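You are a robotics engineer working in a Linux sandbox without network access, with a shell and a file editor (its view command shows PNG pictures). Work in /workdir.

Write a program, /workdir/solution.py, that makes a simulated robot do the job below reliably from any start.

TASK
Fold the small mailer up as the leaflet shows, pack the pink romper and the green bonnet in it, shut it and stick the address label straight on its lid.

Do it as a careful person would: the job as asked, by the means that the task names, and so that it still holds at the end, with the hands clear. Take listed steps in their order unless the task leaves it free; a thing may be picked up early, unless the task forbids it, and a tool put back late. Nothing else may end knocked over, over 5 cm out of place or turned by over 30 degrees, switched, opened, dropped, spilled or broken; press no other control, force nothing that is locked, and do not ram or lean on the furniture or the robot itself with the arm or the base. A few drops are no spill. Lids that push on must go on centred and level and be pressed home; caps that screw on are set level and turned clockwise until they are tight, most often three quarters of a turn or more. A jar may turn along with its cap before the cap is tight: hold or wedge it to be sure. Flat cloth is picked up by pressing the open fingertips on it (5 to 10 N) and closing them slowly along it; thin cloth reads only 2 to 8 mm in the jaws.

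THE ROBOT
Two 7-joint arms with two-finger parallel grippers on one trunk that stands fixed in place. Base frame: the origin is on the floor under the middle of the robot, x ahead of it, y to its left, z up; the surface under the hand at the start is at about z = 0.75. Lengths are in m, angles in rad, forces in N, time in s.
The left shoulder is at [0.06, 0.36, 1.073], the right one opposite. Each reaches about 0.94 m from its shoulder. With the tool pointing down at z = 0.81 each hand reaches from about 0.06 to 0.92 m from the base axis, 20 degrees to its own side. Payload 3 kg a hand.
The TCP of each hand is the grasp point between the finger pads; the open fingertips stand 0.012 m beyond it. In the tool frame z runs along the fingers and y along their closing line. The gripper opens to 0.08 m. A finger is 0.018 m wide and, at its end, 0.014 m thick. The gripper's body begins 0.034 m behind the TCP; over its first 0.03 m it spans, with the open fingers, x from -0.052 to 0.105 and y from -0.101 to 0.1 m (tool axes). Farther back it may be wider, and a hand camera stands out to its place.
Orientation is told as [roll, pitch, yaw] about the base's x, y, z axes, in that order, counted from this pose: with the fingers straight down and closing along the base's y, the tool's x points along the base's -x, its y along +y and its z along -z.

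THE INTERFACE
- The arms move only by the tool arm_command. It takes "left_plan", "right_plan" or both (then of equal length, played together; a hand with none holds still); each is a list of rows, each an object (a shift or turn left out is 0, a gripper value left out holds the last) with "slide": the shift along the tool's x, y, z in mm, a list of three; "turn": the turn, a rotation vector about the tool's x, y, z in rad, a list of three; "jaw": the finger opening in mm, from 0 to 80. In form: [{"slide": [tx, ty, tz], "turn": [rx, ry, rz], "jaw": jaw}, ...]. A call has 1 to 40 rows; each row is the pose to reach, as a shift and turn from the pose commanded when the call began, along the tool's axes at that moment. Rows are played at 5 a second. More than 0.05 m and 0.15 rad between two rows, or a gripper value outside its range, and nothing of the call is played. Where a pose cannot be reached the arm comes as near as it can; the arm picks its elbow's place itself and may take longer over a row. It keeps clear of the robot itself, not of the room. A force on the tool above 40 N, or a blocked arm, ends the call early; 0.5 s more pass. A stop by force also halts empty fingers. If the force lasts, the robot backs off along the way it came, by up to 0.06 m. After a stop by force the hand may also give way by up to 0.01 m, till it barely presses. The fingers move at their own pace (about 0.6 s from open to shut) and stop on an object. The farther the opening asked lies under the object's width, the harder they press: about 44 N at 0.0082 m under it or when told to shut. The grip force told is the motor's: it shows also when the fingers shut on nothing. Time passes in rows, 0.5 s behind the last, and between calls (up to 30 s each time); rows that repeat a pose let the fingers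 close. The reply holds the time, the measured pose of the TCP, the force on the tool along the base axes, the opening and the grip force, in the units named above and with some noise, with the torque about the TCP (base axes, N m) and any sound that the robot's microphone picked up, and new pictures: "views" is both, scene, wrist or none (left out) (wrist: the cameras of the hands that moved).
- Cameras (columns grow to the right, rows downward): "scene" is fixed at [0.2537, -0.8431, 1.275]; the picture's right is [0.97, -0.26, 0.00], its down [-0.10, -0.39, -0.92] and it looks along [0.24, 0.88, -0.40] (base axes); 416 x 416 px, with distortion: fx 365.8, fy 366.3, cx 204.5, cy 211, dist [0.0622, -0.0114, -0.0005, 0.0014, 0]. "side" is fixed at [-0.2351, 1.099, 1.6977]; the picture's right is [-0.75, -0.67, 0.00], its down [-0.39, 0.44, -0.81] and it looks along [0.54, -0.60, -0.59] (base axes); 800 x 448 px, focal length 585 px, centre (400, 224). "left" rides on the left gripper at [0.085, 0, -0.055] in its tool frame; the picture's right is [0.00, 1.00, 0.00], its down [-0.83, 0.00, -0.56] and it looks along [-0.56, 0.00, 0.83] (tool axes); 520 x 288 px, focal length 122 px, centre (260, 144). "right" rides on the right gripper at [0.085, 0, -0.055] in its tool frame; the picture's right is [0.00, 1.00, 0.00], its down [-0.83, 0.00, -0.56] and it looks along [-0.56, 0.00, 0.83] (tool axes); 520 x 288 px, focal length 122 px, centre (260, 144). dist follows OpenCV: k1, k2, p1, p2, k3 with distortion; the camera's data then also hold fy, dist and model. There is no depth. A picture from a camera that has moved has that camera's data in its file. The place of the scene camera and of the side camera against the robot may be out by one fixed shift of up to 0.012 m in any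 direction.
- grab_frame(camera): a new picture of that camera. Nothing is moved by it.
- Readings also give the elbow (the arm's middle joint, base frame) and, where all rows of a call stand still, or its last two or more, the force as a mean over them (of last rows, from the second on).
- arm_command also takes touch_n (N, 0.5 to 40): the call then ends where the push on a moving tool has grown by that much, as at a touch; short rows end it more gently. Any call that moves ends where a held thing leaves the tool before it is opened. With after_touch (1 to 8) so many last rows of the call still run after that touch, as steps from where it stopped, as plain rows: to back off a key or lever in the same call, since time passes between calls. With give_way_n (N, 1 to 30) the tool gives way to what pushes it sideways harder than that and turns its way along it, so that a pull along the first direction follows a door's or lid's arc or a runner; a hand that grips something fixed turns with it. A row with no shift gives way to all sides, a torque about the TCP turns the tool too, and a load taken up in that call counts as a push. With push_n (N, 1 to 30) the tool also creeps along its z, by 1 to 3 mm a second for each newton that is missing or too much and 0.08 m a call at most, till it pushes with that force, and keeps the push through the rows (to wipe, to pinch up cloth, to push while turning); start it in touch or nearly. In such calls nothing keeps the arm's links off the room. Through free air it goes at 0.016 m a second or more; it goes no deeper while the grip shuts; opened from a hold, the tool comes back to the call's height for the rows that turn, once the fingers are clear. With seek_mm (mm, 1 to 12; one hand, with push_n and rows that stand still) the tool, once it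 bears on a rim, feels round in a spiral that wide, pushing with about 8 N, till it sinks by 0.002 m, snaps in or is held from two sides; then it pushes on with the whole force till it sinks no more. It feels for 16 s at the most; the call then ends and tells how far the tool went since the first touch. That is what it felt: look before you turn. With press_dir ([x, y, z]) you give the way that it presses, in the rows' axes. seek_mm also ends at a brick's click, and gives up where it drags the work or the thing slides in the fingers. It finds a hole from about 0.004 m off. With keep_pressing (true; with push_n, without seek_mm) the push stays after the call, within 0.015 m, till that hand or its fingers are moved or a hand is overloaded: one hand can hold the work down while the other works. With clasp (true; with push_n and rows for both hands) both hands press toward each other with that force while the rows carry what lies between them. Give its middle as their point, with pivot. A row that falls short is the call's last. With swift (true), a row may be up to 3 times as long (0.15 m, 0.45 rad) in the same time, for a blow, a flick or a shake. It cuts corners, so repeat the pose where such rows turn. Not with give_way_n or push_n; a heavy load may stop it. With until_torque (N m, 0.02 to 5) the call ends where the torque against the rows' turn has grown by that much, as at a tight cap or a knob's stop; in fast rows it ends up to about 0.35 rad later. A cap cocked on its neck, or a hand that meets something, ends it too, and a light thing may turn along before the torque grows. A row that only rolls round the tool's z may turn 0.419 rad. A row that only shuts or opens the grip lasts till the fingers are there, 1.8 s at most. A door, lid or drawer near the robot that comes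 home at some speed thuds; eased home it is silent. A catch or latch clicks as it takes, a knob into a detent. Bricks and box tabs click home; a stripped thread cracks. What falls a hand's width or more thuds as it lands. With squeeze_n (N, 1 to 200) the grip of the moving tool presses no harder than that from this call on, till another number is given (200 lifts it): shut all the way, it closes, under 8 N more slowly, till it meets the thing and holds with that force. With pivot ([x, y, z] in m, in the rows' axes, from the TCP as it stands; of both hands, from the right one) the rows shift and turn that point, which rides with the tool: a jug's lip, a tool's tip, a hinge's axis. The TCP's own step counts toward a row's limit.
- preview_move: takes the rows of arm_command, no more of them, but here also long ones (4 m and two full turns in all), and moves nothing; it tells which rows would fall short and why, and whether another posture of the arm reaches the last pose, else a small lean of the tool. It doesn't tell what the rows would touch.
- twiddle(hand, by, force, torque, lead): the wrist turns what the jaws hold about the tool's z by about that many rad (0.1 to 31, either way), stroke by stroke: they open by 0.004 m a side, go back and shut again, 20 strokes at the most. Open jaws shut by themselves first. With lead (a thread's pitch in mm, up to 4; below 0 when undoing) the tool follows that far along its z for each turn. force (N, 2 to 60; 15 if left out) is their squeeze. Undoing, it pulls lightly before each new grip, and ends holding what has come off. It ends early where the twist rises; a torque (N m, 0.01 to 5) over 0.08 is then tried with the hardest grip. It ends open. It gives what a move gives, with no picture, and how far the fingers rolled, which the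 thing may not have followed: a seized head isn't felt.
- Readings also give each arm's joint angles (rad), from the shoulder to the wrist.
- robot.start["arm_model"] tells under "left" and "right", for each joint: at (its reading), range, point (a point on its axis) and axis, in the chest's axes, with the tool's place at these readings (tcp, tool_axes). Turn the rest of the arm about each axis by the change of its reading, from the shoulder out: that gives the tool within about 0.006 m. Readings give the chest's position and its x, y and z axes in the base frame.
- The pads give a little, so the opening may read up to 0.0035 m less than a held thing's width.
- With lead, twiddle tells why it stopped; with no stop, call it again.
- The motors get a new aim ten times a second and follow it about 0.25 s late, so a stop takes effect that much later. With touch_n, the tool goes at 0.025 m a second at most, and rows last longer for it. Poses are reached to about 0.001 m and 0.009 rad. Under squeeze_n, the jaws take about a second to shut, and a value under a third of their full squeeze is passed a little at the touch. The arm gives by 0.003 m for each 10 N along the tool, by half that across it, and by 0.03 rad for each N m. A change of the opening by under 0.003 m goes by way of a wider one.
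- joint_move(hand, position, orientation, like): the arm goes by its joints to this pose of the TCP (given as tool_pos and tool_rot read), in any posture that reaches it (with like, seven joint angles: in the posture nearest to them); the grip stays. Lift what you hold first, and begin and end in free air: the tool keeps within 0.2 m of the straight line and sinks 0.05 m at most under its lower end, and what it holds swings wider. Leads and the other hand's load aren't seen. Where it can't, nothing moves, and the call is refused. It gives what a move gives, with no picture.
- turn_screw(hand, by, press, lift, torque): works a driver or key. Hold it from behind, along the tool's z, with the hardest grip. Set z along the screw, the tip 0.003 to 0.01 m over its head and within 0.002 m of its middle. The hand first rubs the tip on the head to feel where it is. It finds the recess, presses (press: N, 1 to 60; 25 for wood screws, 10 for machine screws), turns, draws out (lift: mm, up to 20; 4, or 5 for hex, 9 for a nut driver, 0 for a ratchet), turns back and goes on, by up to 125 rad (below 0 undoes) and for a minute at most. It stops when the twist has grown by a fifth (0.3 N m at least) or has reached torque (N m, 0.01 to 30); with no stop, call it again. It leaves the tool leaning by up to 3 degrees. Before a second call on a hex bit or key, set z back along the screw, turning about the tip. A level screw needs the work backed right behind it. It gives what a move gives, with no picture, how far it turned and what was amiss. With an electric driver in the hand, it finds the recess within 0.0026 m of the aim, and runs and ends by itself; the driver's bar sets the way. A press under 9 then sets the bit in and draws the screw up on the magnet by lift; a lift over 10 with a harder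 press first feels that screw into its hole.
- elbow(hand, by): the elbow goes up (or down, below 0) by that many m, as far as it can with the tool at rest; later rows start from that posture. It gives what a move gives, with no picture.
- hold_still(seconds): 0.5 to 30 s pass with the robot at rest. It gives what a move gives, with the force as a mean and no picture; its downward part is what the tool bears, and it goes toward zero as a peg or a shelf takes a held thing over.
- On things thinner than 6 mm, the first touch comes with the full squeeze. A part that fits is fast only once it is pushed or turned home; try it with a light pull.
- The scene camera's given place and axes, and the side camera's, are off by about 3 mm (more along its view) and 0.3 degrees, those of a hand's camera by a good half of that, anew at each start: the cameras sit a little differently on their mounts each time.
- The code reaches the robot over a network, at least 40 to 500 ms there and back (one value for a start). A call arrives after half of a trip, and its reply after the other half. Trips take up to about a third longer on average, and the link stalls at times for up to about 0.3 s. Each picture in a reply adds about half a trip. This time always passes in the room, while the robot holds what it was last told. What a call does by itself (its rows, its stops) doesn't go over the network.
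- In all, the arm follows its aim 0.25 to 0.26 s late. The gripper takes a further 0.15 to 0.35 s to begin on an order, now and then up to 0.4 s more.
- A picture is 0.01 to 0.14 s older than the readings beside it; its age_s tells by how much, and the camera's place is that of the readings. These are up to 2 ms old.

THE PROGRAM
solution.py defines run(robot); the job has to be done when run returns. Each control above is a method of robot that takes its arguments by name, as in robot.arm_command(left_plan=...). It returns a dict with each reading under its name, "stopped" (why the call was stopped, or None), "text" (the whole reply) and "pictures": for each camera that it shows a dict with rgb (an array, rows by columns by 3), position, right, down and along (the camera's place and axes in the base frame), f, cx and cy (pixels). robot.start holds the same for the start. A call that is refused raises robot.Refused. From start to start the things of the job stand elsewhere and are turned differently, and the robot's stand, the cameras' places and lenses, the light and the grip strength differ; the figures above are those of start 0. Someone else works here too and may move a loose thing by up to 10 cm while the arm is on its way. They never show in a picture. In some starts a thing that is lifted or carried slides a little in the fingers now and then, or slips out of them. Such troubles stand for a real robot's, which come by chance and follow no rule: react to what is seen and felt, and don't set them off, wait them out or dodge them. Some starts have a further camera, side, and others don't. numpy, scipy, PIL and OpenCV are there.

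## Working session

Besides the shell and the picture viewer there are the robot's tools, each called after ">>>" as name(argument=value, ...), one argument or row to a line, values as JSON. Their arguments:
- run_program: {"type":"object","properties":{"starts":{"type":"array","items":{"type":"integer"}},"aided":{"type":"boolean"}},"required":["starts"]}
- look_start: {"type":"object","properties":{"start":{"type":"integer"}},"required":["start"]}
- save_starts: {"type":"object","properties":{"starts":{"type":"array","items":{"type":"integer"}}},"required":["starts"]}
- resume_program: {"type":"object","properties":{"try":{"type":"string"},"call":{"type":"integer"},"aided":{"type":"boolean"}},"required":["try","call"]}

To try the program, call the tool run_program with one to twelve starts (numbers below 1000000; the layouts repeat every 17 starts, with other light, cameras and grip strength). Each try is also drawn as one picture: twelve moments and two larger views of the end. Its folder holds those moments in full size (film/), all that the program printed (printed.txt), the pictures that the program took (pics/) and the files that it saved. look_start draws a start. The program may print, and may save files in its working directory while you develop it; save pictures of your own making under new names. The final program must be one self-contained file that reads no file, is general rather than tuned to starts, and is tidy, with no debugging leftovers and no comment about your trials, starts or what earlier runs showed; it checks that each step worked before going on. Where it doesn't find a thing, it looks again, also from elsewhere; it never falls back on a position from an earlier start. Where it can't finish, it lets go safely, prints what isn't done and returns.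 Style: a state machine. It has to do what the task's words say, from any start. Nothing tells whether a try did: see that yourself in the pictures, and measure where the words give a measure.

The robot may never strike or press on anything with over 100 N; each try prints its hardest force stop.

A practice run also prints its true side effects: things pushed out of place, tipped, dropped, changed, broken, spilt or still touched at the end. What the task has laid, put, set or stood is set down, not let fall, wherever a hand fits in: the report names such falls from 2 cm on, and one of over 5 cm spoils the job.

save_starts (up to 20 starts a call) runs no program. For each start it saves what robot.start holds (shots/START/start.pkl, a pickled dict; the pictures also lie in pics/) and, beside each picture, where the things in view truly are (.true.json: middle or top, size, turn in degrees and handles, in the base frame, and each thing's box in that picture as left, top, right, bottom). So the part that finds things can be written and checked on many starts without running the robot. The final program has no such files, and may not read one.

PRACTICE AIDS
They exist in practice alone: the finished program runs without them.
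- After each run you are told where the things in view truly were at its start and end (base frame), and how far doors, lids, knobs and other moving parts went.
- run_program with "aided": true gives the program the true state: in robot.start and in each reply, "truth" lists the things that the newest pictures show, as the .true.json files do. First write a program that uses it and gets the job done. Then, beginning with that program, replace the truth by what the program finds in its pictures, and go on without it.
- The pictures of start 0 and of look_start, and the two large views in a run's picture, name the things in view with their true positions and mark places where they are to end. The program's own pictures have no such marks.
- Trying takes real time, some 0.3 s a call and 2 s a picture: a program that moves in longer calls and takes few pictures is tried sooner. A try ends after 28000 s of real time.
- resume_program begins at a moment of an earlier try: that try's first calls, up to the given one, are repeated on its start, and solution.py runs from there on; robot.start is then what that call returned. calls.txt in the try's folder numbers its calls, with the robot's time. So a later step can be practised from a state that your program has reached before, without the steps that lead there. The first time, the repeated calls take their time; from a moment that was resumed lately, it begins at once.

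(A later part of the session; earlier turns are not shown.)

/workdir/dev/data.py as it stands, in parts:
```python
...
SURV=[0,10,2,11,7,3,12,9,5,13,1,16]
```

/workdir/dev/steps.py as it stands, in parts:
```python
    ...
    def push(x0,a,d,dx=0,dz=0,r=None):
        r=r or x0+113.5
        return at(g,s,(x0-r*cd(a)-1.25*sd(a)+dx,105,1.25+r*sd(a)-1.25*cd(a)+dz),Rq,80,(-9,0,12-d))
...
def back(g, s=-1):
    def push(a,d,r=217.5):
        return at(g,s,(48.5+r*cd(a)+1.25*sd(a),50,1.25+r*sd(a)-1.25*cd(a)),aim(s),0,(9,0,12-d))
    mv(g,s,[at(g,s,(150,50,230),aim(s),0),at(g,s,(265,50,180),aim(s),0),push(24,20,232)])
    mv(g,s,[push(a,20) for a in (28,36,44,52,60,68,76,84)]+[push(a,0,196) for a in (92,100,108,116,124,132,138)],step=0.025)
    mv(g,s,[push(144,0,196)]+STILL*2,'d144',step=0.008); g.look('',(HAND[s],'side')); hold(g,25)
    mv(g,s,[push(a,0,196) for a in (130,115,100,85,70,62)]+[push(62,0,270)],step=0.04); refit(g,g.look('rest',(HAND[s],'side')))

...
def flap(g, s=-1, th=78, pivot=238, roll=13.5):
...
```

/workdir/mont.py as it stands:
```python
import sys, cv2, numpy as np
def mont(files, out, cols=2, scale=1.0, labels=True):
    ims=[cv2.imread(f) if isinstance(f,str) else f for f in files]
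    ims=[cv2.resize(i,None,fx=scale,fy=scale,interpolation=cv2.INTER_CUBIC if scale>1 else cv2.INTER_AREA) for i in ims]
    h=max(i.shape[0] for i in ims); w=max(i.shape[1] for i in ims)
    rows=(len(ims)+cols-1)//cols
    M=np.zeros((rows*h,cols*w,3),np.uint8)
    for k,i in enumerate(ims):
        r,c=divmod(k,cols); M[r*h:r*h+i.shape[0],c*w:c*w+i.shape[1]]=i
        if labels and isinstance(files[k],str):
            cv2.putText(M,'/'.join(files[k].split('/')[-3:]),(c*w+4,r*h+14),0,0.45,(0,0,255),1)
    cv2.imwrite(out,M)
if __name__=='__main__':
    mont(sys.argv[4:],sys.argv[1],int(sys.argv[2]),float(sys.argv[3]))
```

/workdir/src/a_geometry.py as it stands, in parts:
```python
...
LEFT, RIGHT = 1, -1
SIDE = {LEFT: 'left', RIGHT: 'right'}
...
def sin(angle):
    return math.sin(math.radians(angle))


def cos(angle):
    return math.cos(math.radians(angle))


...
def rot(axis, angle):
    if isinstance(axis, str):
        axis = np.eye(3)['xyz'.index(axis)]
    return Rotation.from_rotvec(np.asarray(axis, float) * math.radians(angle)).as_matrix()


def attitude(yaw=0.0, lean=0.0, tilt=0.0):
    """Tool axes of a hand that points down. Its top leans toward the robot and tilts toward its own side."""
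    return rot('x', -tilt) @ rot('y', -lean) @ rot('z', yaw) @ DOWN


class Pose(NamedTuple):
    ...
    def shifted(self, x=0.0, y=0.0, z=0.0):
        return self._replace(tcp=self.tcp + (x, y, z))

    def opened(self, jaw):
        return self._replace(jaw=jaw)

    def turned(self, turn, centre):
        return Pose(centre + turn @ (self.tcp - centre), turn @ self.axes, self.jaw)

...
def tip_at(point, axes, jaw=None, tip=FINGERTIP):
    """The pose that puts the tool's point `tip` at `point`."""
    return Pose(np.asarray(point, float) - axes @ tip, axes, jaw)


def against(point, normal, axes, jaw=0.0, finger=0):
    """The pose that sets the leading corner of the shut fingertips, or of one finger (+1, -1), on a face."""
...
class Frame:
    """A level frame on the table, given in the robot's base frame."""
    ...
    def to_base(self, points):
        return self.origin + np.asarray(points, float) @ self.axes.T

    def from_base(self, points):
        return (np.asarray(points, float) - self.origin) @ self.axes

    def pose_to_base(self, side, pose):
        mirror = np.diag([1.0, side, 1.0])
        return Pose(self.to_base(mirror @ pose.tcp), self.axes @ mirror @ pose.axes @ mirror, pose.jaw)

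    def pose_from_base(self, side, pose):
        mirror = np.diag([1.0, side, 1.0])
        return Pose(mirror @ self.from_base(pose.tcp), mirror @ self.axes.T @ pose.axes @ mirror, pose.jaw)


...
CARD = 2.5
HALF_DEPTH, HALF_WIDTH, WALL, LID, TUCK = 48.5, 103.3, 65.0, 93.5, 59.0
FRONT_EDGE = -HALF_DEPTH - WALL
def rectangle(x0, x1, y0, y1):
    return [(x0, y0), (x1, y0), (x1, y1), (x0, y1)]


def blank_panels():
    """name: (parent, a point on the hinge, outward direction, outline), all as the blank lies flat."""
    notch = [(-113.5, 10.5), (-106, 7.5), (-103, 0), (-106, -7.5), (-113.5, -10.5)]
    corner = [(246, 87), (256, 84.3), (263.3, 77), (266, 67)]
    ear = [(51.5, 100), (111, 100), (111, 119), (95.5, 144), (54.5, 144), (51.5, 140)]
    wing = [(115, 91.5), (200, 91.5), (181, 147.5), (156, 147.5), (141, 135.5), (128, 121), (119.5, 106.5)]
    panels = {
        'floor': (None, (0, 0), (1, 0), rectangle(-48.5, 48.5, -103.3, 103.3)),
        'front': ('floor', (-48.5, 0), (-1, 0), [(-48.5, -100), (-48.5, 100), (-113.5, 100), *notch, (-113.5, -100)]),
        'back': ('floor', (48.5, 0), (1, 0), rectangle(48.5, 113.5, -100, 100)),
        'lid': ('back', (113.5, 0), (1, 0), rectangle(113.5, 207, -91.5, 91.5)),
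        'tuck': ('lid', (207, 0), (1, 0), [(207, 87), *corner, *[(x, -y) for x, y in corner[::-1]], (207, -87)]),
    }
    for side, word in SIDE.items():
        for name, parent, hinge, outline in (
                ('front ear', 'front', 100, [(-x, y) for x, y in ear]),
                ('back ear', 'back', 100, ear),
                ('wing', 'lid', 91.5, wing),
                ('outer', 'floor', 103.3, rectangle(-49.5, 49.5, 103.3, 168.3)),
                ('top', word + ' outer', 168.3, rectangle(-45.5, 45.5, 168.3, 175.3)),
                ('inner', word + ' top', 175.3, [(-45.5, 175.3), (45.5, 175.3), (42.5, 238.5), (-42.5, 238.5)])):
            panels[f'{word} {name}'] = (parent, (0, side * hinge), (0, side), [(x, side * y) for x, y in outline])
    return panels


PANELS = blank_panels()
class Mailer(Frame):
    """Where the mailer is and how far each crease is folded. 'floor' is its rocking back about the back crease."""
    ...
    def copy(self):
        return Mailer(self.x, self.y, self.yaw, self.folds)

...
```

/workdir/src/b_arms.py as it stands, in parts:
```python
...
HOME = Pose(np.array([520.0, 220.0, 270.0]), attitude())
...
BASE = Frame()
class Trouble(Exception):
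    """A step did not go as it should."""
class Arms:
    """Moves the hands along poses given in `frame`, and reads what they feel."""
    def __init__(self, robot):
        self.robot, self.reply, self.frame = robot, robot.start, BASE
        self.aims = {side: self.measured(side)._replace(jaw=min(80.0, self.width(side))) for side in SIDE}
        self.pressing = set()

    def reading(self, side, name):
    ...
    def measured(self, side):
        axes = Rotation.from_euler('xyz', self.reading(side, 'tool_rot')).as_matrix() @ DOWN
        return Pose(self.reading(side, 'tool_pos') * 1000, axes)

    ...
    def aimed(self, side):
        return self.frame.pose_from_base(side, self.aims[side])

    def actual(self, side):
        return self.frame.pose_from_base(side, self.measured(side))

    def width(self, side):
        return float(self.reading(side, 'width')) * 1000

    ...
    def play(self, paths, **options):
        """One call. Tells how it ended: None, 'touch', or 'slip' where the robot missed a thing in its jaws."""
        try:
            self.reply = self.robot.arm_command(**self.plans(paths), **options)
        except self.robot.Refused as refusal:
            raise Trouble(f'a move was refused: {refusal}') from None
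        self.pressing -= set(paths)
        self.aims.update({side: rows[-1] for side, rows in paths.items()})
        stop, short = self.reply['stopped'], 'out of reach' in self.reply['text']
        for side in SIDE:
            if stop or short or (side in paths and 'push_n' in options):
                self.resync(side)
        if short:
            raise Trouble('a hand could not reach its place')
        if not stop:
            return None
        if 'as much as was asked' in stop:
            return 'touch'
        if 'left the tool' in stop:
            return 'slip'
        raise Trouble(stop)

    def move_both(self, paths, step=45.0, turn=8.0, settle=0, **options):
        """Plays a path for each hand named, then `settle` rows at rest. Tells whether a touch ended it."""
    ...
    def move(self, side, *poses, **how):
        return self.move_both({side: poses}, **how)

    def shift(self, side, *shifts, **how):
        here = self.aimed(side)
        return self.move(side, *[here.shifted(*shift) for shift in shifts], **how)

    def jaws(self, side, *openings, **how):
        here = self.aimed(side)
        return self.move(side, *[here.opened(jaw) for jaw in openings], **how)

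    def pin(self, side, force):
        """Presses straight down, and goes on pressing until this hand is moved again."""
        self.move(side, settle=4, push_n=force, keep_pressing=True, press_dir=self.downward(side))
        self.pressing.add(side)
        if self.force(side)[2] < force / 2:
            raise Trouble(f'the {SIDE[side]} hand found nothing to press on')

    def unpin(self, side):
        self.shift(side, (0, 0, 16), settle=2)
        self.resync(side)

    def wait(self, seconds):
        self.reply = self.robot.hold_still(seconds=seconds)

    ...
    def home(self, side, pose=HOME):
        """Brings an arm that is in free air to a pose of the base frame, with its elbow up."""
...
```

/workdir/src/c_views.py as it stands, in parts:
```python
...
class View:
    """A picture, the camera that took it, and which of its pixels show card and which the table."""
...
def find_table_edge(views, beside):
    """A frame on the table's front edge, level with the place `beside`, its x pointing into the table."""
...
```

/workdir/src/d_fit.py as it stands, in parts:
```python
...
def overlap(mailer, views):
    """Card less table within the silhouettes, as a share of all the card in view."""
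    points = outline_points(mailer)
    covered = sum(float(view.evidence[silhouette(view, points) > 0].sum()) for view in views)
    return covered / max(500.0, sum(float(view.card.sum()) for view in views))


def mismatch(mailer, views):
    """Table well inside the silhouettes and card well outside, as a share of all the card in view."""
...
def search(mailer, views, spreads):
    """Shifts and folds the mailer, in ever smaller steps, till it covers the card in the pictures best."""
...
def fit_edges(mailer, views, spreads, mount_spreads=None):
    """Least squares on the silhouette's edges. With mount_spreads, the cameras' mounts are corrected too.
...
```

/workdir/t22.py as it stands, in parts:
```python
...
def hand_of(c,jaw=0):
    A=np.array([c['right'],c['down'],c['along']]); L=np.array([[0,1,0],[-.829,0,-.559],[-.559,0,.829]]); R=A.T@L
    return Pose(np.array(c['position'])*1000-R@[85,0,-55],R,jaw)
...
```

```bash
cd /workdir/src && cat > f_eyes.py <<'EOF'
# ---------------------------------------------------------------------------------------------------- the eyes

WRIST_MOUNT = np.array([1.7, 1.7, 1.7, 0.2, 0.2, 0.2])
MOUNT_SPREADS = {'left': WRIST_MOUNT, 'right': WRIST_MOUNT, 'scene': np.array([7, 7, 8, 0.3, 0.3, 0.3])}
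ALL_CAMERAS = tuple(MOUNT_SPREADS)
SETTLED = {'x': 4.0, 'y': 4.0, 'yaw': 2.0}
MOVED = {'x': 50.0, 'y': 50.0, 'yaw': 12.0}
GOOD_MATCH = 0.03


class Eyes:
    """Takes pictures and finds the things of the job in them."""

    def __init__(self, robot, arms):
        self.robot, self.arms = robot, arms
        self.mounts = {camera: np.zeros(6) for camera in ALL_CAMERAS}
        self.table_edge = None

    def views(self, *cameras):
        hands = [self.arms.measured(side).opened(self.arms.width(side)) for side in SIDE]
        return [View(camera, self.robot.grab_frame(camera=camera)['pictures'][camera], self.mounts[camera],
                     hands, self.table_edge) for camera in cameras]

    def blank(self, views):
        """The flat blank, wherever it lies, or None."""
        guesses = [Mailer(x, y) for x in range(300, 701, 100) for y in range(-200, 201, 100)]
        blank = search(max(guesses, key=lambda guess: overlap(guess, views)), views, MOVED)
        blank, _ = fit_edges(blank, views, MOVED)
        return blank if mismatch(blank, views) < GOOD_MATCH else None

    def calibrate(self, blank, views):
        """Learns how each camera sits on its mount from several views of the flat blank."""
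        for mount in self.mounts.values():
            mount[:] = 0
        blank, _ = fit_edges(blank, views, MOVED, MOUNT_SPREADS)
        if mismatch(blank, views) > GOOD_MATCH:
            raise Trouble('the views of the blank do not agree')
        return blank

    def mailer(self, expected, views, folds):
        """The mailer near where it is expected or, failing that, farther off. `folds` are the uncertain creases."""
        found = []
        for place in (SETTLED, MOVED):
            rough = search(expected, views, {**place, **folds})
            mailer, _ = fit_edges(rough, views, {**SETTLED, **folds})
            found.append((mismatch(mailer, views), mailer))
            if found[-1][0] < GOOD_MATCH:
                return mailer
        wrong, mailer = min(found, key=lambda pair: pair[0])
        if wrong > 3 * GOOD_MATCH:
            raise Trouble('the mailer does not look as it should')
        return mailer
EOF
cat > g_paths.py <<'EOF'
# ------------------------------------------------------------------------------- poses of a hand at the mailer

def lookout(x, y, z, jaw=0.0):
    """A pose from which the hand's camera looks straight down."""
    return tip_at((x, y, z), attitude(lean=-30), jaw)


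def flap_hook(way, gap, z):
    """Shut fingertips at the side flap's back edge (way 1) or front edge (way -1), `gap` short of it."""
    return against(np.array([way * (44.3 + gap), 200, z]), np.array([way, 0, 0]), attitude(yaw=60))


def floor_pin(x, z, lean):
    return tip_at((x, 45, z), attitude(lean=lean), 80, (-9, 0, 12))


def flap_pin(rocked):
    """Open fingertips on the side flap, which rocks with the floor about the back crease."""
    return tip_at((89 - 89 * cos(rocked), 200, CARD + 89 * sin(rocked)), attitude(-90, 0, 15), 66, (9, 0, 12))


def front_push(crease, angle, depth, radius=None):
    """One finger, `depth` above its end, on the card ahead of the crease at x = `crease`, raised by `angle`."""
    radius = radius or crease - FRONT_EDGE
    point = (crease - radius * cos(angle) - 1.25 * sin(angle), 105, 1.25 + radius * sin(angle) - 1.25 * cos(angle))
    return tip_at(point, attitude(lean=22), 80, (-9, 0, 12 - depth))


def back_push(angle, depth, radius, y):
    """Shut fingers, `depth` above their end, behind the lid and the tuck flap, raised by `angle` with the back wall."""
    point = (HALF_DEPTH + radius * cos(angle) + 1.25 * sin(angle), y, 1.25 + radius * sin(angle) - 1.25 * cos(angle))
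    return tip_at(point, attitude(lean=-np.clip((angle - 92) / 2, 0, 12)), 0, (9, 0, 12 - depth))


def wall_grip(angle, radius=38.0, y=70.0, tilt=10.0):
    """Fingers on either side of the front wall, their ends `radius` from its crease."""
    point = (-HALF_DEPTH - radius * cos(angle), y + (radius - 38) * sin(tilt) / cos(tilt), 1.25 + radius * sin(angle))
    return tip_at(point, rot('y', angle - 90) @ attitude(-90, 0, tilt))


def tuck_grip(angle, radius=197.0):
    """Fingers on either side of the tuck flap while it stands in line with the back wall."""
    return tip_at((HALF_DEPTH + radius * cos(angle), 60, 1.25 + radius * sin(angle)),
                  rot('y', 90 - angle) @ attitude(-90, 0, 10))


def ear_face(wall, wall_angle, radius, fold, out, gap=0.0):
    """A point off the outer face of an ear of the back wall (1) or front wall (-1), and the face's normal."""
    up = np.array([wall * cos(wall_angle), 0, sin(wall_angle)])
    inward, side = np.array([-wall * sin(wall_angle), 0, cos(wall_angle)]), np.array([0.0, 1.0, 0.0])
    normal = side * sin(fold) - inward * cos(fold)
    hinge = (wall * HALF_DEPTH, 100, 1.25) + radius * up
    return hinge + out * (side * cos(fold) + inward * sin(fold)) + (1.25 + gap) * normal, normal


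def front_ear_path(wall_angle):
    def finger(fold, out, corner, gap=0):
        return tip_at(ear_face(-1, wall_angle, 29, fold, out, gap)[0], attitude(lean=8), 0, (corner, -15, 12))
    return ([finger(0, 35, -9, gap) for gap in (14, 3)] + [finger(fold, 35, -9) for fold in (5, 15, 35, 55)]
            + [finger(75, 36, -9), finger(90, 42, -9)] + [finger(fold, 26, 9) for fold in (105, 120, 130)])


def back_ear_paths(wall_angle, give):
    """Two strokes: from the side, under the lid's wing, and then from above. The wall gives way to the push."""
    def low(fold, yields=0, out=36, gap=0):
        return against(*ear_face(1, wall_angle + yields * give, 36, fold, out, gap), attitude(83, 21, 55))

    def high(fold, yields=0, out=36, gap=0):
        return against(*ear_face(1, wall_angle + yields * give, 33, fold, out, gap), attitude(10, 22), 80, -1)
    return ([low(0, 0, 58, 14), low(0, 0, 36, 14), low(0, 0, 36, 4), low(4, 10), low(12, 17), low(30, 15),
             low(50, 12), low(70, 6), low(88)],
            [high(45, 0, 56, 10), high(45, 0, 38, 8), high(55, 2), high(70, 4), high(90), high(105, -3),
             high(120, -5, 34), high(130, -7, 32), high(138, -8, 32)])


def scoop(y, z):
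    return tip_at((0, y, z), attitude(90, 0, 38), 0, (9, 0, 12))


def under_flap(angle, yaw, tilt, radius, x):
    """Shut fingertips under the side flap, which is raised by `angle`."""
    gap = 1.25 + (9 * abs(sin(yaw)) + 15 * abs(cos(yaw))) * sin(min(90, angle + tilt))
    point = (x, HALF_WIDTH + radius * cos(angle) + gap * sin(angle), 1.25 + radius * sin(angle) - gap * cos(angle))
    return tip_at(point, attitude(yaw, 0, tilt), 0)


def roller(y, z, jaw):
    """The inner finger's pad at `y`; the other finger stays outside the side wall."""
    return tip_at((-12, y + jaw / 2, z), attitude(), jaw)


def edge_pin(x, z):
    return tip_at((x, 52, z), attitude(lean=5), 40)


class Lid:
    """Places on the lid and its flaps. `tip` is how far the lid has come down from upright."""

    def __init__(self, back_wall):
        self.hinge = np.array([HALF_DEPTH + WALL * cos(back_wall), 0, 1.25 + WALL * sin(back_wall)])

    def point(self, tip, along, out=0.0):
        return self.hinge + (out * cos(tip) - along * sin(tip), 0, along * cos(tip) + out * sin(tip))

    def tuck_face(self, tip, fold, along, gap=0.0):
        normal = np.array([cos(tip + fold), 0, sin(tip + fold)])
        return self.point(tip, LID) + along * np.array([-normal[2], 0, normal[0]]) + (1.25 + gap) * normal, normal

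    def tuck_push(self, fold, gap=0.0):
        return against(*self.tuck_face(0, fold, 46, gap), attitude()).shifted(y=22)

    def wing_push(self, fold, out=42.0, gap=0.0):
        normal = np.array([cos(fold), sin(fold), 0])
        point = self.point(0, 46) + (-out * sin(fold), 91.5 + out * cos(fold), 0) + (1.25 + gap) * normal
        return against(point, normal, attitude(83, 21, 55))

    def front_finger(self, tip, fold, lean, gap=0.0):
        """Astride the ridge between lid and tuck flap, with the front finger on the flap."""
        return tip_at(self.tuck_face(tip, fold, 31, gap)[0], attitude(-90, lean), 46, (0, -24.3, 12))

    def rear_finger(self, tip, lean, jaw, back=31.0, out=0.0):
        """Astride the ridge, with the rear finger on the lid, `back` from the ridge."""
        return tip_at(self.point(tip, LID - back, 1.25 + out), attitude(-90, lean), jaw, (0, jaw / 2 + 1.3, 12))

    def pinch(self, tip, jaw):
        """Astride the ridge, with both fingers on the card: the opening sets the fold of the tuck flap."""
        return self.rear_finger(tip, tip - math.degrees(math.asin((jaw + 0.5) / 62)), jaw)


def garment_pinch(z):
    """In the garment's frame: the open fingers on its axis, one on the garment and one past its far end."""
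    return tip_at((0, 48, z), attitude(), 78)


def label_pinch(y, z, slope, jaw, skew, depth=0.0):
    """The hand at the label's side edge. The point is on the lower finger's pad, `depth` from its end."""
    return tip_at((-31.5, y, z), attitude(0, skew, 90 - slope), jaw, (0, jaw / 2, 12 - depth))
EOF
cat > h_job.py <<'EOF'
# ------------------------------------------------------------------------------------------------------ the job

OVERHANG = 15.0
WORK_REACH = 555.0
LID_TOP = 67.5
LABEL_HEIGHT = 75.0


class SidePlan(NamedTuple):
    """How a side is folded: the front wall's angle in the holding hand, the back wall's angle and how much it
    yields, and the line and angle of the roll that lifts the flap off the table."""
    front: float
    back: float
    give: float
    pivot: float
    roll: float


SIDE_PLANS = {RIGHT: SidePlan(78, 80, 1.0, 238, 13.5), LEFT: SidePlan(83, 84, 0.4, 104, 20.5)}


class Job:
    """The state machine. Each state begins and ends with free hands and returns the name of the next."""

    def __init__(self, robot):
        self.arms = Arms(robot)
        self.eyes = Eyes(robot, self.arms)
        self.box = None
        self.middle = 0.0

    # ---- helpers

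    def place_box(self, box):
        self.box = self.arms.frame = box

    def expect(self, side=None, **folds):
        self.box.folds.update(self.named(side, folds))

    def fold(self, side, name):
        return self.box.folds[f'{SIDE[side]} {name}']

    @staticmethod
    def named(side, folds):
        prefix = SIDE[side] + ' ' if side else ''
        return {name if name in PANELS else prefix + name.replace('_', ' '): value for name, value in folds.items()}

    def look(self, side=None, **uncertain):
        """Finds the mailer anew. The creases named are uncertain by so many degrees."""
        self.place_box(self.eyes.mailer(self.box, self.eyes.views(*ALL_CAMERAS), self.named(side, uncertain)))

    def look_from_above(self, side=None, **uncertain):
        for hand in SIDE:
            self.arms.home(hand, HOME._replace(tcp=HOME.tcp + (0, hand * self.box.y / 2, 0)))
        x = max(-20.0, 370 - self.box.x)
        self.arms.move_both({hand: [lookout(x, 190, 215)] for hand in SIDE}, settle=2)
        self.look(side, **uncertain)

    def hold_wall(self, side, angle, radius=38.0, y=70.0, tilt=10.0, jaw=36):
        """Takes the front wall between the fingers and brings it to `angle`."""
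        arms, now = self.arms, self.box.folds['front']
        arms.move(side, wall_grip(now, 160, y, tilt).shifted(x=-10).opened(jaw), wall_grip(now, 78, y, tilt))
        arms.move(side, wall_grip(now, radius, y, tilt), step=15, settle=1)
        arms.jaws(side, 0)
        arms.move(side, wall_grip(angle, radius, y, tilt), step=4, settle=1)
        if not 1.5 < arms.width(side) < 4.5:
            raise Trouble('the front wall is not between the fingers')
        self.expect(front=angle)

    def let_go_wall(self, side, angle, radius=38.0, y=70.0, tilt=10.0, jaw=30):
        pose = wall_grip(angle, radius, y, tilt)
        self.arms.move(side, pose, pose.opened(jaw))
        self.arms.move(side, wall_grip(angle, 82, y, tilt), wall_grip(angle, 150, y, tilt).shifted(x=-15), step=30)

    def carry(self, side, x, y):
        """Slides the mailer, held by its front wall, to a new place and presses it down there."""
        arms, grip = self.arms, wall_grip(self.box.folds['front'])
        arms.shift(side, (0, 0, 2))
        self.place_box(Mailer(x, y, 0.0, self.box.folds))
        arms.move(side, grip.shifted(z=2), step=20, turn=4)
        arms.move(side, grip.shifted(z=-4), step=2, settle=2)

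    # ---- finding the blank

    def survey(self):
        arms, eyes = self.arms, self.eyes
        arms.frame = BASE
        for side in SIDE:
            arms.home(side)
        for x in (470, 600, 380):
            arms.move_both({side: [lookout(x, 170, 260)] for side in SIDE}, settle=2)
            views = eyes.views('left', 'right')
            blank = eyes.blank(views)
            if blank:
                break
        else:
            raise Trouble('the flat mailer is not to be seen')
        self.place_box(blank)
        arms.move_both({side: [lookout(20, 170, 170)] for side in SIDE}, settle=2)
        views += eyes.views(*ALL_CAMERAS)
        arms.move_both({side: [tip_at((70, 200, 150), attitude(60, -10))] for side in SIDE}, settle=2)
        views += eyes.views('left', 'right')
        self.place_box(eyes.calibrate(blank, views))
        eyes.table_edge = find_table_edge(views[:4], self.box)
        if not eyes.table_edge:
            raise Trouble("the table's front edge is not to be seen")
        self.middle = find_free_middle(views, self.work_x(), self.box.y)
        return 'overhang'

    def work_x(self):
        return min(WORK_REACH, self.eyes.table_edge.x + 335)

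    # ---- the front and back walls

    def overhang(self):
        """Slides the blank till its front edge stands out over the table's, where a finger can get under it."""
        arms, edge = self.arms, self.eyes.table_edge
        for _ in range(4):
            start = self.box
            x, y, _ = edge.to_base((-FRONT_EDGE - OVERHANG, edge.from_base(start.origin)[1], 0))
            if -3 < start.x - x < 3 and abs(start.yaw - edge.yaw) < 2:
                return 'crease_back'
            way = 1 if start.x > x - 2 else -1
            arms.move_both({side: [flap_hook(way, 9, 130), flap_hook(way, 9, 30)] for side in SIDE}, settle=2)
            self.look()
            if np.linalg.norm(self.box.origin - start.origin) < 4:
                self.slide_blank(way, Mailer(x, y, edge.yaw))
            arms.move_both({side: [arms.aimed(side).shifted(4 * way, 0, 3), arms.aimed(side).shifted(45, 0, 130)]
                            for side in SIDE}, settle=2)
            self.look()
        raise Trouble("the blank will not stay at the table's edge")

    def slide_blank(self, way, goal):
        arms, start = self.arms, self.box
        arms.move_both({side: [flap_hook(way, 9, 6)] for side in SIDE}, step=12, settle=1)
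        arms.move_both({side: [flap_hook(way, 9, 0.2)] for side in SIDE}, step=1)
        self.place_box(goal)
        begin = {side: goal.pose_from_base(side, start.pose_to_base(side, flap_hook(way, 0, 0.2))) for side in SIDE}
        arms.move_both({side: [begin[side], flap_hook(way, 0, 0.2)] for side in SIDE}, step=4, settle=2)

    def touch_front_edge(self, side, crease):
        """Brings the finger up to the blank's front edge and tells how far that lies from where it was expected."""
        arms, pose = self.arms, front_push(crease, 0, 14)
        arms.move(side, pose.shifted(x=-5), step=15)
        if not arms.move(side, pose.shifted(x=5), step=1, touch_n=2):
            raise Trouble("the blank's front edge was not felt")
        return arms.actual(side).tcp[0] - pose.tcp[0]

    def pusher(self):
        return RIGHT if self.box.y > 20 else LEFT

    def crease_back(self):
        """Pins the back wall and lifts all that lies before it, so that the lid will stand clear of the table."""
        arms, pusher = self.arms, self.pusher()
        start = front_push(HALF_DEPTH, 0, 14)
        arms.move_both({pusher: [start.shifted(0, 0, 110), start.shifted(-10, 0, 50), start.shifted(-7, 0, 25)],
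                        -pusher: [floor_pin(100, 110, -25), floor_pin(100, 60, -25), floor_pin(100, 8, -25)]})
        arms.move(-pusher, floor_pin(100, -2, -25), floor_pin(97, -2, -25), step=2)
        arms.pin(-pusher, 24)
        off = self.touch_front_edge(pusher, HALF_DEPTH)

        def lifted(angle, depth=10, firm=0.0):
            return front_push(HALF_DEPTH, angle, depth).shifted(x=off + firm)
        arms.move(pusher, *[lifted(angle, depth, 1.5) for angle, depth in ((2, 12), (5, 11), (10, 10), (17, 10), (25, 10))],
                  step=8)
        arms.move(pusher, *[lifted(angle, 10, 1) for angle in range(32, 73, 8)], step=15, settle=2)
        arms.move(pusher, lifted(60), lifted(48), lifted(36), lifted(28, 10, -20), step=25)
        arms.unpin(-pusher)
        arms.move(-pusher, floor_pin(80, 90, -30), settle=2)
        self.expect(floor=30, back=30)
        self.look(floor=10, back=10)
        if self.box.folds['back'] < 18:
            raise Trouble('the back crease did not take')
        return 'raise_front'

    def raise_front(self):
        """Pins the floor and folds the front wall far past upright, because card springs back."""
        arms, pusher = self.arms, self.pusher()
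        start = front_push(-HALF_DEPTH, 0, 14)

        def rocking(angle):
            return floor_pin(HALF_DEPTH - 34.5 * cos(angle) + 2.5 * sin(angle), 1.25 + 34.5 * sin(angle) + 1.25 * cos(angle), -30)
        arms.move_both({-pusher: [floor_pin(80, 70, -30), floor_pin(35, 60, -30), rocking(50)],
                        pusher: [start.shifted(-14, 0, 95), start.shifted(-18, 0, 50), start.shifted(-10, 0, 25)]})
        arms.move(-pusher, rocking(30), rocking(15), rocking(5), step=6)
        arms.move(-pusher, floor_pin(14, -2, -30), floor_pin(11, -2, -30), step=2)
        arms.pin(-pusher, 24)
        self.expect(floor=0)
        self.look()
        off = self.touch_front_edge(pusher, -HALF_DEPTH)

        def face(angle, radius=56):
            return front_push(-HALF_DEPTH, angle, 0, radius).shifted(x=off)
        arms.move(pusher, *[front_push(-HALF_DEPTH, angle, depth).shifted(x=off + firm) for angle, depth, firm in
                            ((5, 13, 1.5), (12, 11, 1.5), (25, 9, 1.5), (45, 8, 0.5), (60, 8, 0))], step=4)
        arms.move(pusher, *[face(angle) for angle in (75, 90, 103, 115, 128, 140)], step=8, settle=2)
        arms.wait(22)
        arms.move(pusher, face(115), face(95), face(70), face(70, 110), step=20)
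        arms.shift(pusher, (0, 50, 50))
        arms.unpin(-pusher)
        arms.shift(-pusher, (5, 0, 50), (30, 0, 150), step=25)
        self.expect(front=82, floor=self.box.folds['back'])
        self.look_from_above(front=8, floor=15)
        if self.box.folds['front'] < 65:
            raise Trouble('the front wall did not stay up')
        return 'raise_back'

    def raise_back(self):
        """Pins the left flap and pushes the back wall far past upright, by the lid's far end."""
        arms, y = self.arms, min(0.0, self.box.y + 75)
        arms.move(LEFT, flap_pin(0).shifted(90, 10, 150), flap_pin(45))
        arms.move(LEFT, flap_pin(30), flap_pin(15), flap_pin(4), step=10)
        arms.move(LEFT, flap_pin(0).shifted(z=-3.5), step=2)
        arms.pin(LEFT, 20)
        self.expect(floor=0)
        self.look(back=6)
        rest = self.box.folds['back']
        arms.move(RIGHT, tip_at((150, 90, 230), attitude(), 0), tip_at((265, y, 180), attitude()), back_push(rest - 5, 20, 232, y))
        arms.move(RIGHT, *[back_push(angle, 20, 217.5, y) for angle in np.linspace(rest - 1, 84, 8)],
                  *[back_push(angle, 0, 196, y) for angle in (92, 100, 108, 116, 124, 132, 138)], step=25)
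        arms.move(RIGHT, back_push(144, 0, 196, y), step=8, settle=2)
        arms.wait(25)
        arms.move(RIGHT, *[back_push(angle, 0, 196, y) for angle in (130, 115, 100, 85, 70, 62)],
                  back_push(62, 0, 270, y), step=40)
        arms.shift(RIGHT, (0, 130, 20))
        arms.unpin(LEFT)
        arms.shift(LEFT, (10, 10, 40), (80, 30, 150))
        self.expect(back=79)
        self.look_from_above(front=4, back=8)
        if self.box.folds['back'] < 65:
            raise Trouble('the back wall did not stay up')
        return 'fold_right'

    # ---- the side walls

    def fold_right(self):
        """Where the mailer lies too close to the left shoulder, the right hand first brings it forward."""
        if math.hypot(self.box.x, self.box.y - 290) < 420:
            self.hold_wall(RIGHT, SIDE_PLANS[RIGHT].front)
            self.carry(RIGHT, self.work_x(), self.middle)
            self.let_go_wall(RIGHT, SIDE_PLANS[RIGHT].front)
            self.look_from_above(front=4, back=4)
        self.fold_side(RIGHT, self.middle)
        return 'fold_left'

    def fold_left(self):
        self.fold_side(LEFT, float(np.clip(-40, self.middle - 60, self.middle)))
        return 'pack_romper'

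    def fold_side(self, side, y):
        """One hand holds the front wall while the other folds the ears in and rolls the side wall over them."""
        arms, holder, plan = self.arms, -side, SIDE_PLANS[side]
        arms.move(side, lookout(0, 230, 260))
        self.hold_wall(holder, plan.front)
        self.carry(holder, self.work_x(), y)
        arms.move(side, lookout(-20, 200, 200), settle=2)
        self.look(back=4)
        arms.home(side)
        self.fold_ears(side, plan)
        self.raise_flap(side, plan)
        arms.move(holder, *[wall_grip(angle).shifted(z=-4) for angle in (84, 87, 90)], step=4, settle=2)
        arms.move(side, roller(135, 121, 20), roller(135, 121, 44), roller(135, 121, 70), step=8, settle=2)
        arms.move(side, roller(121, 120, 70), roller(100, 118, 70), roller(77, 107, 70), step=9, settle=2)
        if side == RIGHT:
            self.let_go_wall(holder, 90)
            self.hold_back_upright(holder)
        clicked = self.latch(side)
        if side == RIGHT:
            arms.jaws(holder, 60)
            arms.shift(holder, (0, 0, 45), (-60, 80, 45))
        else:
            self.let_go_wall(holder, 90)
        self.expect(side, front=86, back=89, outer=90, top=86, inner=92, front_ear=90, back_ear=90)
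        self.look_from_above(side, front=4, back=4, outer=15)
        if not clicked or self.fold(side, 'outer') < 80:
            raise Trouble(f'the {SIDE[side]} wall did not lock')

    def fold_ears(self, side, plan):
        arms, path = self.arms, front_ear_path(plan.front)
        arms.move(side, path[0].shifted(-10, 60, 200), path[0].shifted(-10, 0, 70), path[0])
        arms.move(side, *path[1:], step=8, settle=2)
        arms.wait(18)
        arms.shift(side, (10, 25, 0), (10, 50, 20), (10, 70, 100), step=25)
        low, high = back_ear_paths(plan.back, plan.give)
        arms.move(side, low[0].shifted(-30, 20, 110), low[0].shifted(0, 10, 30), *low[:2])
        arms.move(side, *low[2:], step=8, settle=2)
        arms.wait(6)
        arms.shift(side, (5, 25, 8), (5, 55, 30), (-20, 80, 100), step=25)
        arms.move(side, high[0].shifted(-30, 15, 90), high[0].shifted(-8, 8, 25), *high[:2])
        arms.move(side, *high[2:], step=8, settle=2)
        arms.wait(18)
        arms.shift(side, (-3, 22, 0), (-8, 45, 12), (-35, 70, 100), step=25, settle=2)
        self.expect(side, front_ear=83, back_ear=83)
        self.look(side, back=5, front_ear=15, back_ear=15)
        if min(self.fold(side, 'front ear'), self.fold(side, 'back ear')) < 55:
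            raise Trouble(f'a {SIDE[side]} ear did not stay in')

    def raise_flap(self, side, plan):
        """The holding hand rolls the mailer till the flap is off the table, and lowers it onto the other's fingers."""
        arms, holder, held = self.arms, -side, wall_grip(plan.front)
        inmost = (plan.pivot + 241) * cos(plan.roll) - plan.pivot - 20

        def rolled(*shares):
            return [held.turned(rot('x', -plan.roll * share), np.array([0, plan.pivot, 0])) for share in shares]
        arms.move_both({holder: rolled(0, 0.25, 0.5, 0.75, 1), side: [scoop(245, 170)]}, step=20)
        arms.move(side, scoop(245, 80))
        arms.move(side, scoop(inmost, 80), step=12, settle=1)
        arms.move_both({holder: rolled(*np.linspace(5 / 6, 0, 6)) + [held.shifted(z=-4)],
                        side: [scoop(min(y, inmost), 80) for y in (207, 205, 202, 197, 191, 184, 182)]}, step=12, settle=2)
        self.expect(side, outer=40, top=7, inner=6)
        self.look(side, outer=20)
        if self.fold(side, 'outer') < 25:
            raise Trouble(f'the {SIDE[side]} flap slipped off the fingers')
        arms.move(side, *[under_flap(*step) for step in (
            (56, 90, 30, 112, -20), (58, 60, 24, 114, -24), (60, 30, 16, 116, -24), (62, 0, 10, 118, -20),
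            (72, 0, 0, 118, -14), (80, 0, 0, 120, -14), (90, 0, 0, 120, -14))], step=12, settle=2)

    def hold_back_upright(self, side):
        """The first side only locks with the back wall upright, so this hand takes the tuck flap and sets it so."""
        arms, angle = self.arms, self.box.folds['back']
        arms.move(side, tip_at((-30, 90, 250), attitude(-90, 0, 10), 80), tuck_grip(angle, 250), tuck_grip(angle), settle=1)
        arms.jaws(side, 0)
        if arms.width(side) < 1.5:
            raise Trouble('the tuck flap is not between the fingers')
        arms.move(side, *[tuck_grip(step).shifted(z=-1) for step in np.linspace(angle, 92, 5)[1:]], step=10, settle=2)

    def latch(self, side):
        """Rolls the inner wall down, pinches the side flat and presses its tab home. Tells whether it clicked."""
        arms = self.arms
        arms.heard.clear()
        arms.move(side, roller(60, 92, 70), roller(52, 70, 70), step=10, settle=2)
        for rest in ((52, 55, 70), (52, 55, 60)), ((54, 40, 60), (54, 40, 54)), ((60, 27, 47),):
            arms.move(side, *[roller(*step) for step in rest], step=8, settle=2)
        arms.move(side, roller(78, 27, 28), step=4, settle=2)
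        arms.move(side, roller(100, 27, 0), step=4, settle=5)
        arms.move(side, settle=2, squeeze_n=8)
        arms.move(side, roller(100, 15, 0), step=2, settle=3)
        arms.move(side, roller(100, 19, 0), roller(85, 19, 30), settle=2)
        arms.shift(side, (0, 0, 60), (-20, 60, 130), step=20, squeeze_n=200)
        return 'click' in arms.heard
EOF
python3 - <<'EOF'
import re
p='/workdir/src/b_arms.py'; s=open(p).read()
s=s.replace("        self.pressing = set()\n","        self.pressing, self.heard = set(), set()\n")
s=s.replace("        self.pressing -= set(paths)\n","        self.pressing -= set(paths)\n        if 'click' in self.reply['text']:\n            self.heard.add('click')\n")
open(p,'w').write(s)
EOF
grep -h -i "heard" ../runs/04[0-5]*/log.txt | sort | uniq -c; cut -c1-200 ../runs/045_start9/printed.txt | head -40;  cut -c1-200 ../runs/060_start14/printed.txt
```

```text
      1 heard: click
  LOOK  liw=91 low=90 lwt=88 rbe=89 riw=96 row=90 rwt=83 tf=-1 box[-0.0, -0.0, 1.0] yaw1 tilt0
    pink romper [-20.0, 310.0, 8.0] [0.148, 0.053, 0.017] 7.0 0
  LOOK  liw=91 low=90 lwt=88 row=90 rwt=83 tf=-1 box[-0.0, -0.0, 1.0] yaw1 tilt0
    pink romper [-43.0, 254.0, 8.0] [0.148, 0.053, 0.017] 3.0 0
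touch t=453 l(4.0 255.5 8.2) F(-0.2 1.1 1.5) w78.4 g0 STOP row 4 (left hand): the force on the tool changed by as much as was asked; the commanded pose now lies on the row's line
shut t=456 l(4.4 255.7 5.2) F(0.2 0.4 4.9) w30.6 g2 STOP row 6 (left hand): the held thing left the tool; the commanded pose is now the measured one
lift t=457 l(4.2 254.6 44.4) F(-0.5 -0.2 -0.4) w3.1 g39
  LOOK  fw=90 liw=91 low=90 lwt=88 riw=96 row=90 rwt=83 tf=-1 box[-0.0, -0.0, 1.0] yaw1 tilt0
    pink romper [[16, 237, 200], [-1, 286, 188], [-30, 258, 82], [-16, 211, 88], [-4, 251, 148]] 0.951
over t=463 l(-11.0 24.3 172.2) F(-0.2 -0.1 -0.4) w2.6 g38
  LOOK  bw=86 fw=90 liw=91 low=90 lwt=88 riw=96 rwt=83 tf=-1 box[-0.0, -0.0, 1.0] yaw1 tilt0
    pink romper [[48, 14, 93], [-38, 35, 183], [-45, 20, 180], [48, 11, 94], [-3, 20, 146]] 0.952
in t=467 l(-8.5 48.5 28.4) F(-0.1 0.5 0.5) w2.6 g39
  LOOK  bw=86 fw=90 liw=91 low=90 lwt=88 rbe=89 riw=96 row=90 rwt=83 box[4.0, -4.0, 1.0] yaw1 tilt0
    pink romper [[50, -17, 8], [2, 58, 59], [-42, 46, 33], [4, -35, 11], [0, 26, 22]] 0.809
  LOOK  bw=86 fw=90 liw=91 low=90 lwt=88 riw=96 rwt=83 tf=-1 box[3.0, 1.0, 1.0] yaw0 tilt0
    pink romper [[42, -48, 8], [18, 91, 7], [-30, 85, 7], [-6, -59, 13], [2, 19, 10]] 0.773
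  LOOK  bw=86 fw=90 liw=91 low=90 lwt=88 riw=96 rwt=83 tf=-1 box[3.0, 1.0, 1.0] yaw0 tilt0
    green bonnet [-49.0, 430.0, 9.0] [0.148, 0.053, 0.018] 9.0 3
  LOOK  bw=86 fw=90 low=90 row=90 rwt=83 tf=-1 box[3.0, 1.0, 1.0] yaw0 tilt0
    green bonnet [-49.0, 430.0, 9.0] [0.148, 0.053, 0.018] 9.0 3
touch t=478 l(-2.0 435.9 8.4) F(-0.5 -0.3 2.6) w78.4 g1 STOP row 4 (left hand): the force on the tool changed by as much as was asked; the commanded pose now lies on the row's line
shut t=486 l(-2.1 436.2 5.0) F(-3.0 -0.7 10.3) w6.1 g13
lift t=488 l(-1.6 436.2 40.6) F(-0.4 -0.3 -0.8) w2.8 g39
  LOOK  bw=86 fw=90 riw=96 row=90 rwt=83 tf=-1 box[3.0, 1.0, 1.0] yaw0 tilt0
    green bonnet [[17, 451, 180], [0, 472, 182], [-77, 427, 115], [-60, 382, 126], [-22, 429, 156]] 0.945
over t=493 l(-8.6 25.0 171.5) F(0.7 -0.1 -0.7) w2.8 g39
  LOOK  bw=86 fw=90 liw=91 low=90 lwt=88 riw=96 rwt=83 tf=-1 box[3.0, 1.0, 1.0] yaw0 tilt0
    green bonnet [[50, -21, 117], [-22, 48, 178], [-45, 35, 176], [5, -30, 97], [-1, 11, 153]] 0.947
in t=497 l(-6.4 48.3 30.0) F(1.3 -0.6 0.0) w2.8 g39
  LOOK  bw=86 fw=90 liw=91 low=90 lwt=88 rbe=89 riw=96 row=90 rwt=83 box[3.0, 1.0, 1.0] yaw0 tilt0
    green bonnet [[51, -22, 28], [-20, 71, 35], [-42, 58, 32], [4, -40, 27], [1, 26, 29]] 0.805
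  LOOK  bw=86 fw=90 liw=91 low=90 lwt=88 riw=96 rwt=83 tf=-1 box[3.0, 1.0, 1.0] yaw0 tilt0
    green bonnet [[50, -47, 29], [11, 79, 26], [-38, 76, 21], [3, -64, 28], [3, 12, 26]] 0.788
home left 504.0 [0.103, -0.138, 0.19, 2.365, 0.031, 0.913, 0.274]
  LOOK  liw=91 low=90 lwt=88 rbe=89 riw=96 row=90 rwt=83 tf=-1 box[3.0, 1.0, 1.0] yaw0 tilt0
  frame 0.5547 -0.0353 -0.3 n=3
gripped t=512 r(-50.7 -69.1 49.8) F(-1.6 -1.1 9.2) w2.8 g39
  LOOK  bw=86 fw=89 liw=92 lwt=88 rbe=89 riw=96 row=90 rwt=83 tf=-1 box[-2.0, 0.0, 2.0] yaw0 tilt0
t100 t=520 l(-2.9 21.9 156.2) F(1.8 0.5 4.2) w0.0 g27
home left 1.7 [0.049, -0.225, 0.077, 2.377, 0.023, 0.99, 0.112]
home right 3.1 [0.087, -0.225, 0.04, 2.379, 0.01, 0.988, 0.12]
   pre right every row is in reach
   pre right every row is in reach
   pre right every row is in reach
[(-1, 10), (-1, 0), (-1, -12)]
home right 4.5 [0.087, -0.225, 0.04, 2.379, 0.01, 0.988, 0.122]
    [0.049, -0.225, 0.079, 2.377, 0.021, 0.988, 0.113] [0.237, -0.037, -1.054, 2.845, 0.927, 1.059, -1.367]
at t=9 r(-32.1 -10.2 75.6) F(0.3 -0.1 -0.2) w34.5 g0
touch t=11 r(-31.6 -13.7 79.0) F(0.2 0.1 0.4) w24.2 g0
  LAB touch ([0.0, 0.0, 76.0], -8.0, 0, [0.825, 0.827])
closed t=13 r(-31.0 -14.5 110.0) F(-0.5 0.2 -0.6) w0.3 g38
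  LAB closed ([0.0, 4.0, 95.0], -6.0, 39, [0.825, 0.864])
up t=16 r(-31.2 -14.7 169.8) F(1.4 0.7 0.4) w0.3 g38
  LAB up ([0.0, -1.0, 150.0], -6.0, 53, [0.874, 0.925])
over t=20 r(-30.7 -0.9 48.1) F(0.0 -0.3 0.7) w0.3 g38
    [0.049, -0.225, 0.079, 2.377, 0.021, 0.988, 0.113] [0.237, 0.482, 0.321, 2.232, 1.766, 0.36, -1.138]
  LAB over ([1.0, 13.0, 28.0], 2.0, 53, [0.753, 0.804])
touch t=22 r(-29.9 -1.3 29.5) F(1.2 0.4 -0.3) w0.3 g38 STOP row 7 (right hand): the force on the tool changed by as much as was asked; the commanded pose now lies on the row's lin
  LAB touch ([2.0, 17.0, 19.0], 1.0, 26, [0.753, 0.785])
dz -10.517450615818177
open t=26 r(-29.7 9.7 40.0) F(-0.5 0.4 -0.3) w29.6 g0
  LAB open ([1.0, 21.0, 20.0], 3.0, 30, [0.753, 0.786])
arc t=29 r(-29.0 -9.9 6.6) F(-2.3 1.1 7.4) w29.6 g0
  LAB arc ([0.0, 14.0, 4.0], 4.0, 0, [0.753, 0.755])
touch t=30 r(-29.2 -9.6 7.2) F(-1.0 0.2 2.1) w29.8 g0 STOP row 2 (right hand): the force on the tool changed by as much as was asked; the commanded pose now lies on the row's lin
pressed t=31 r(-29.0 -9.9 6.6) F(0.3 0.2 6.6) w29.8 g0
  LAB pressed ([-1.0, 14.0, 4.0], 4.0, 0, [0.753, 0.755])
J70 t=34 r(-29.3 -28.8 8.3) F(-0.3 1.9 6.9) w70.4 g1
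  LAB peeled ([-1.0, 15.0, 4.0], 4.0, 0, [0.753, 0.755])
off t=37 r(-29.1 -29.7 104.9) F(0.6 -0.7 0.3) w69.8 g0
  LAB off ([-1.0, 14.0, 4.0], 4.0, 0, [0.753, 0.755])
```

```bash
cd /workdir && cat > t24.py <<'EOF'
exec(open('t22.py').read().split("if __name__")[0])
from mont import mont
ims=[];ims2=[]
for n in SURV:
    P,T=survey(n); v=View('left',P[3][2],np.zeros(6),[hand_of(P[3][2])]); w=View('right',P[4][2],np.zeros(6),[hand_of(P[4][2])]); s=''
    for k in('pink romper','green bonnet'):
        t=T[k]; F=Frame(t['centre'][0]*1000,t['centre'][1]*1000,t['yaw']-90)
        im=v.plan(v.rgb,F,(45,100),10,1.0).astype(np.uint8)[:,:,::-1].copy(); cv2.rectangle(im,(26,19),(174,71),(0,0,255),1); ims.append(im)
        s+=' %s red %.2f blue %.2f'%(k[:4],np.median(v.plan(v.red,F,(10,25),10)),np.median(v.plan(v.blue,F,(10,25),10)))
    print(n,s,'ring %.2f %.2f'%(np.median(v.plan(v.red,F,(25,70),10)[[0,-1]]),np.median(v.plan(v.blue,F,(25,70),10)[[0,-1]])))
    t=T['address label']; F=Frame(t['centre'][0]*1000,t['centre'][1]*1000,t['yaw']+90)
    im=w.plan(w.rgb,F,(55,62),75,0.625).astype(np.uint8)[:,:,::-1].copy(); cv2.rectangle(im,(51,24),(147,152),(0,0,255),1); ims2.append(im)
mont(ims,'v/a.png',6,1.0); mont(ims2,'v/b.png',6,1.0)
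cv2.imwrite('v/a.png',np.vstack([cv2.imread('v/a.png')[:,:1194],cv2.imread('v/b.png')[:,:1194]]))
EOF
python3 t24.py
```

```text
0  pink red 0.24 blue 0.10 gree red -0.27 blue -0.18 ring -0.01 -0.28
10  pink red 0.29 blue 0.05 gree red -0.26 blue -0.23 ring -0.07 -0.20
2  pink red 0.29 blue 0.11 gree red -0.28 blue -0.19 ring -0.03 -0.20
11  pink red 0.26 blue 0.09 gree red -0.24 blue -0.16 ring -0.04 -0.12
7  pink red 0.30 blue 0.09 gree red -0.25 blue -0.20 ring -0.02 -0.28
3  pink red 0.25 blue 0.15 gree red -0.29 blue -0.13 ring -0.06 -0.14
12  pink red 0.28 blue 0.15 gree red -0.27 blue -0.13 ring -0.03 -0.17
9  pink red 0.25 blue 0.09 gree red -0.25 blue -0.16 ring -0.03 -0.21
5  pink red 0.27 blue 0.08 gree red -0.28 blue -0.22 ring -0.04 -0.22
13  pink red 0.27 blue 0.03 gree red -0.25 blue -0.24 ring -0.02 -0.35
1  pink red 0.27 blue 0.08 gree red -0.27 blue -0.20 ring -0.03 -0.25
16  pink red 0.28 blue 0.15 gree red -0.28 blue -0.16 ring -0.06 -0.07
```

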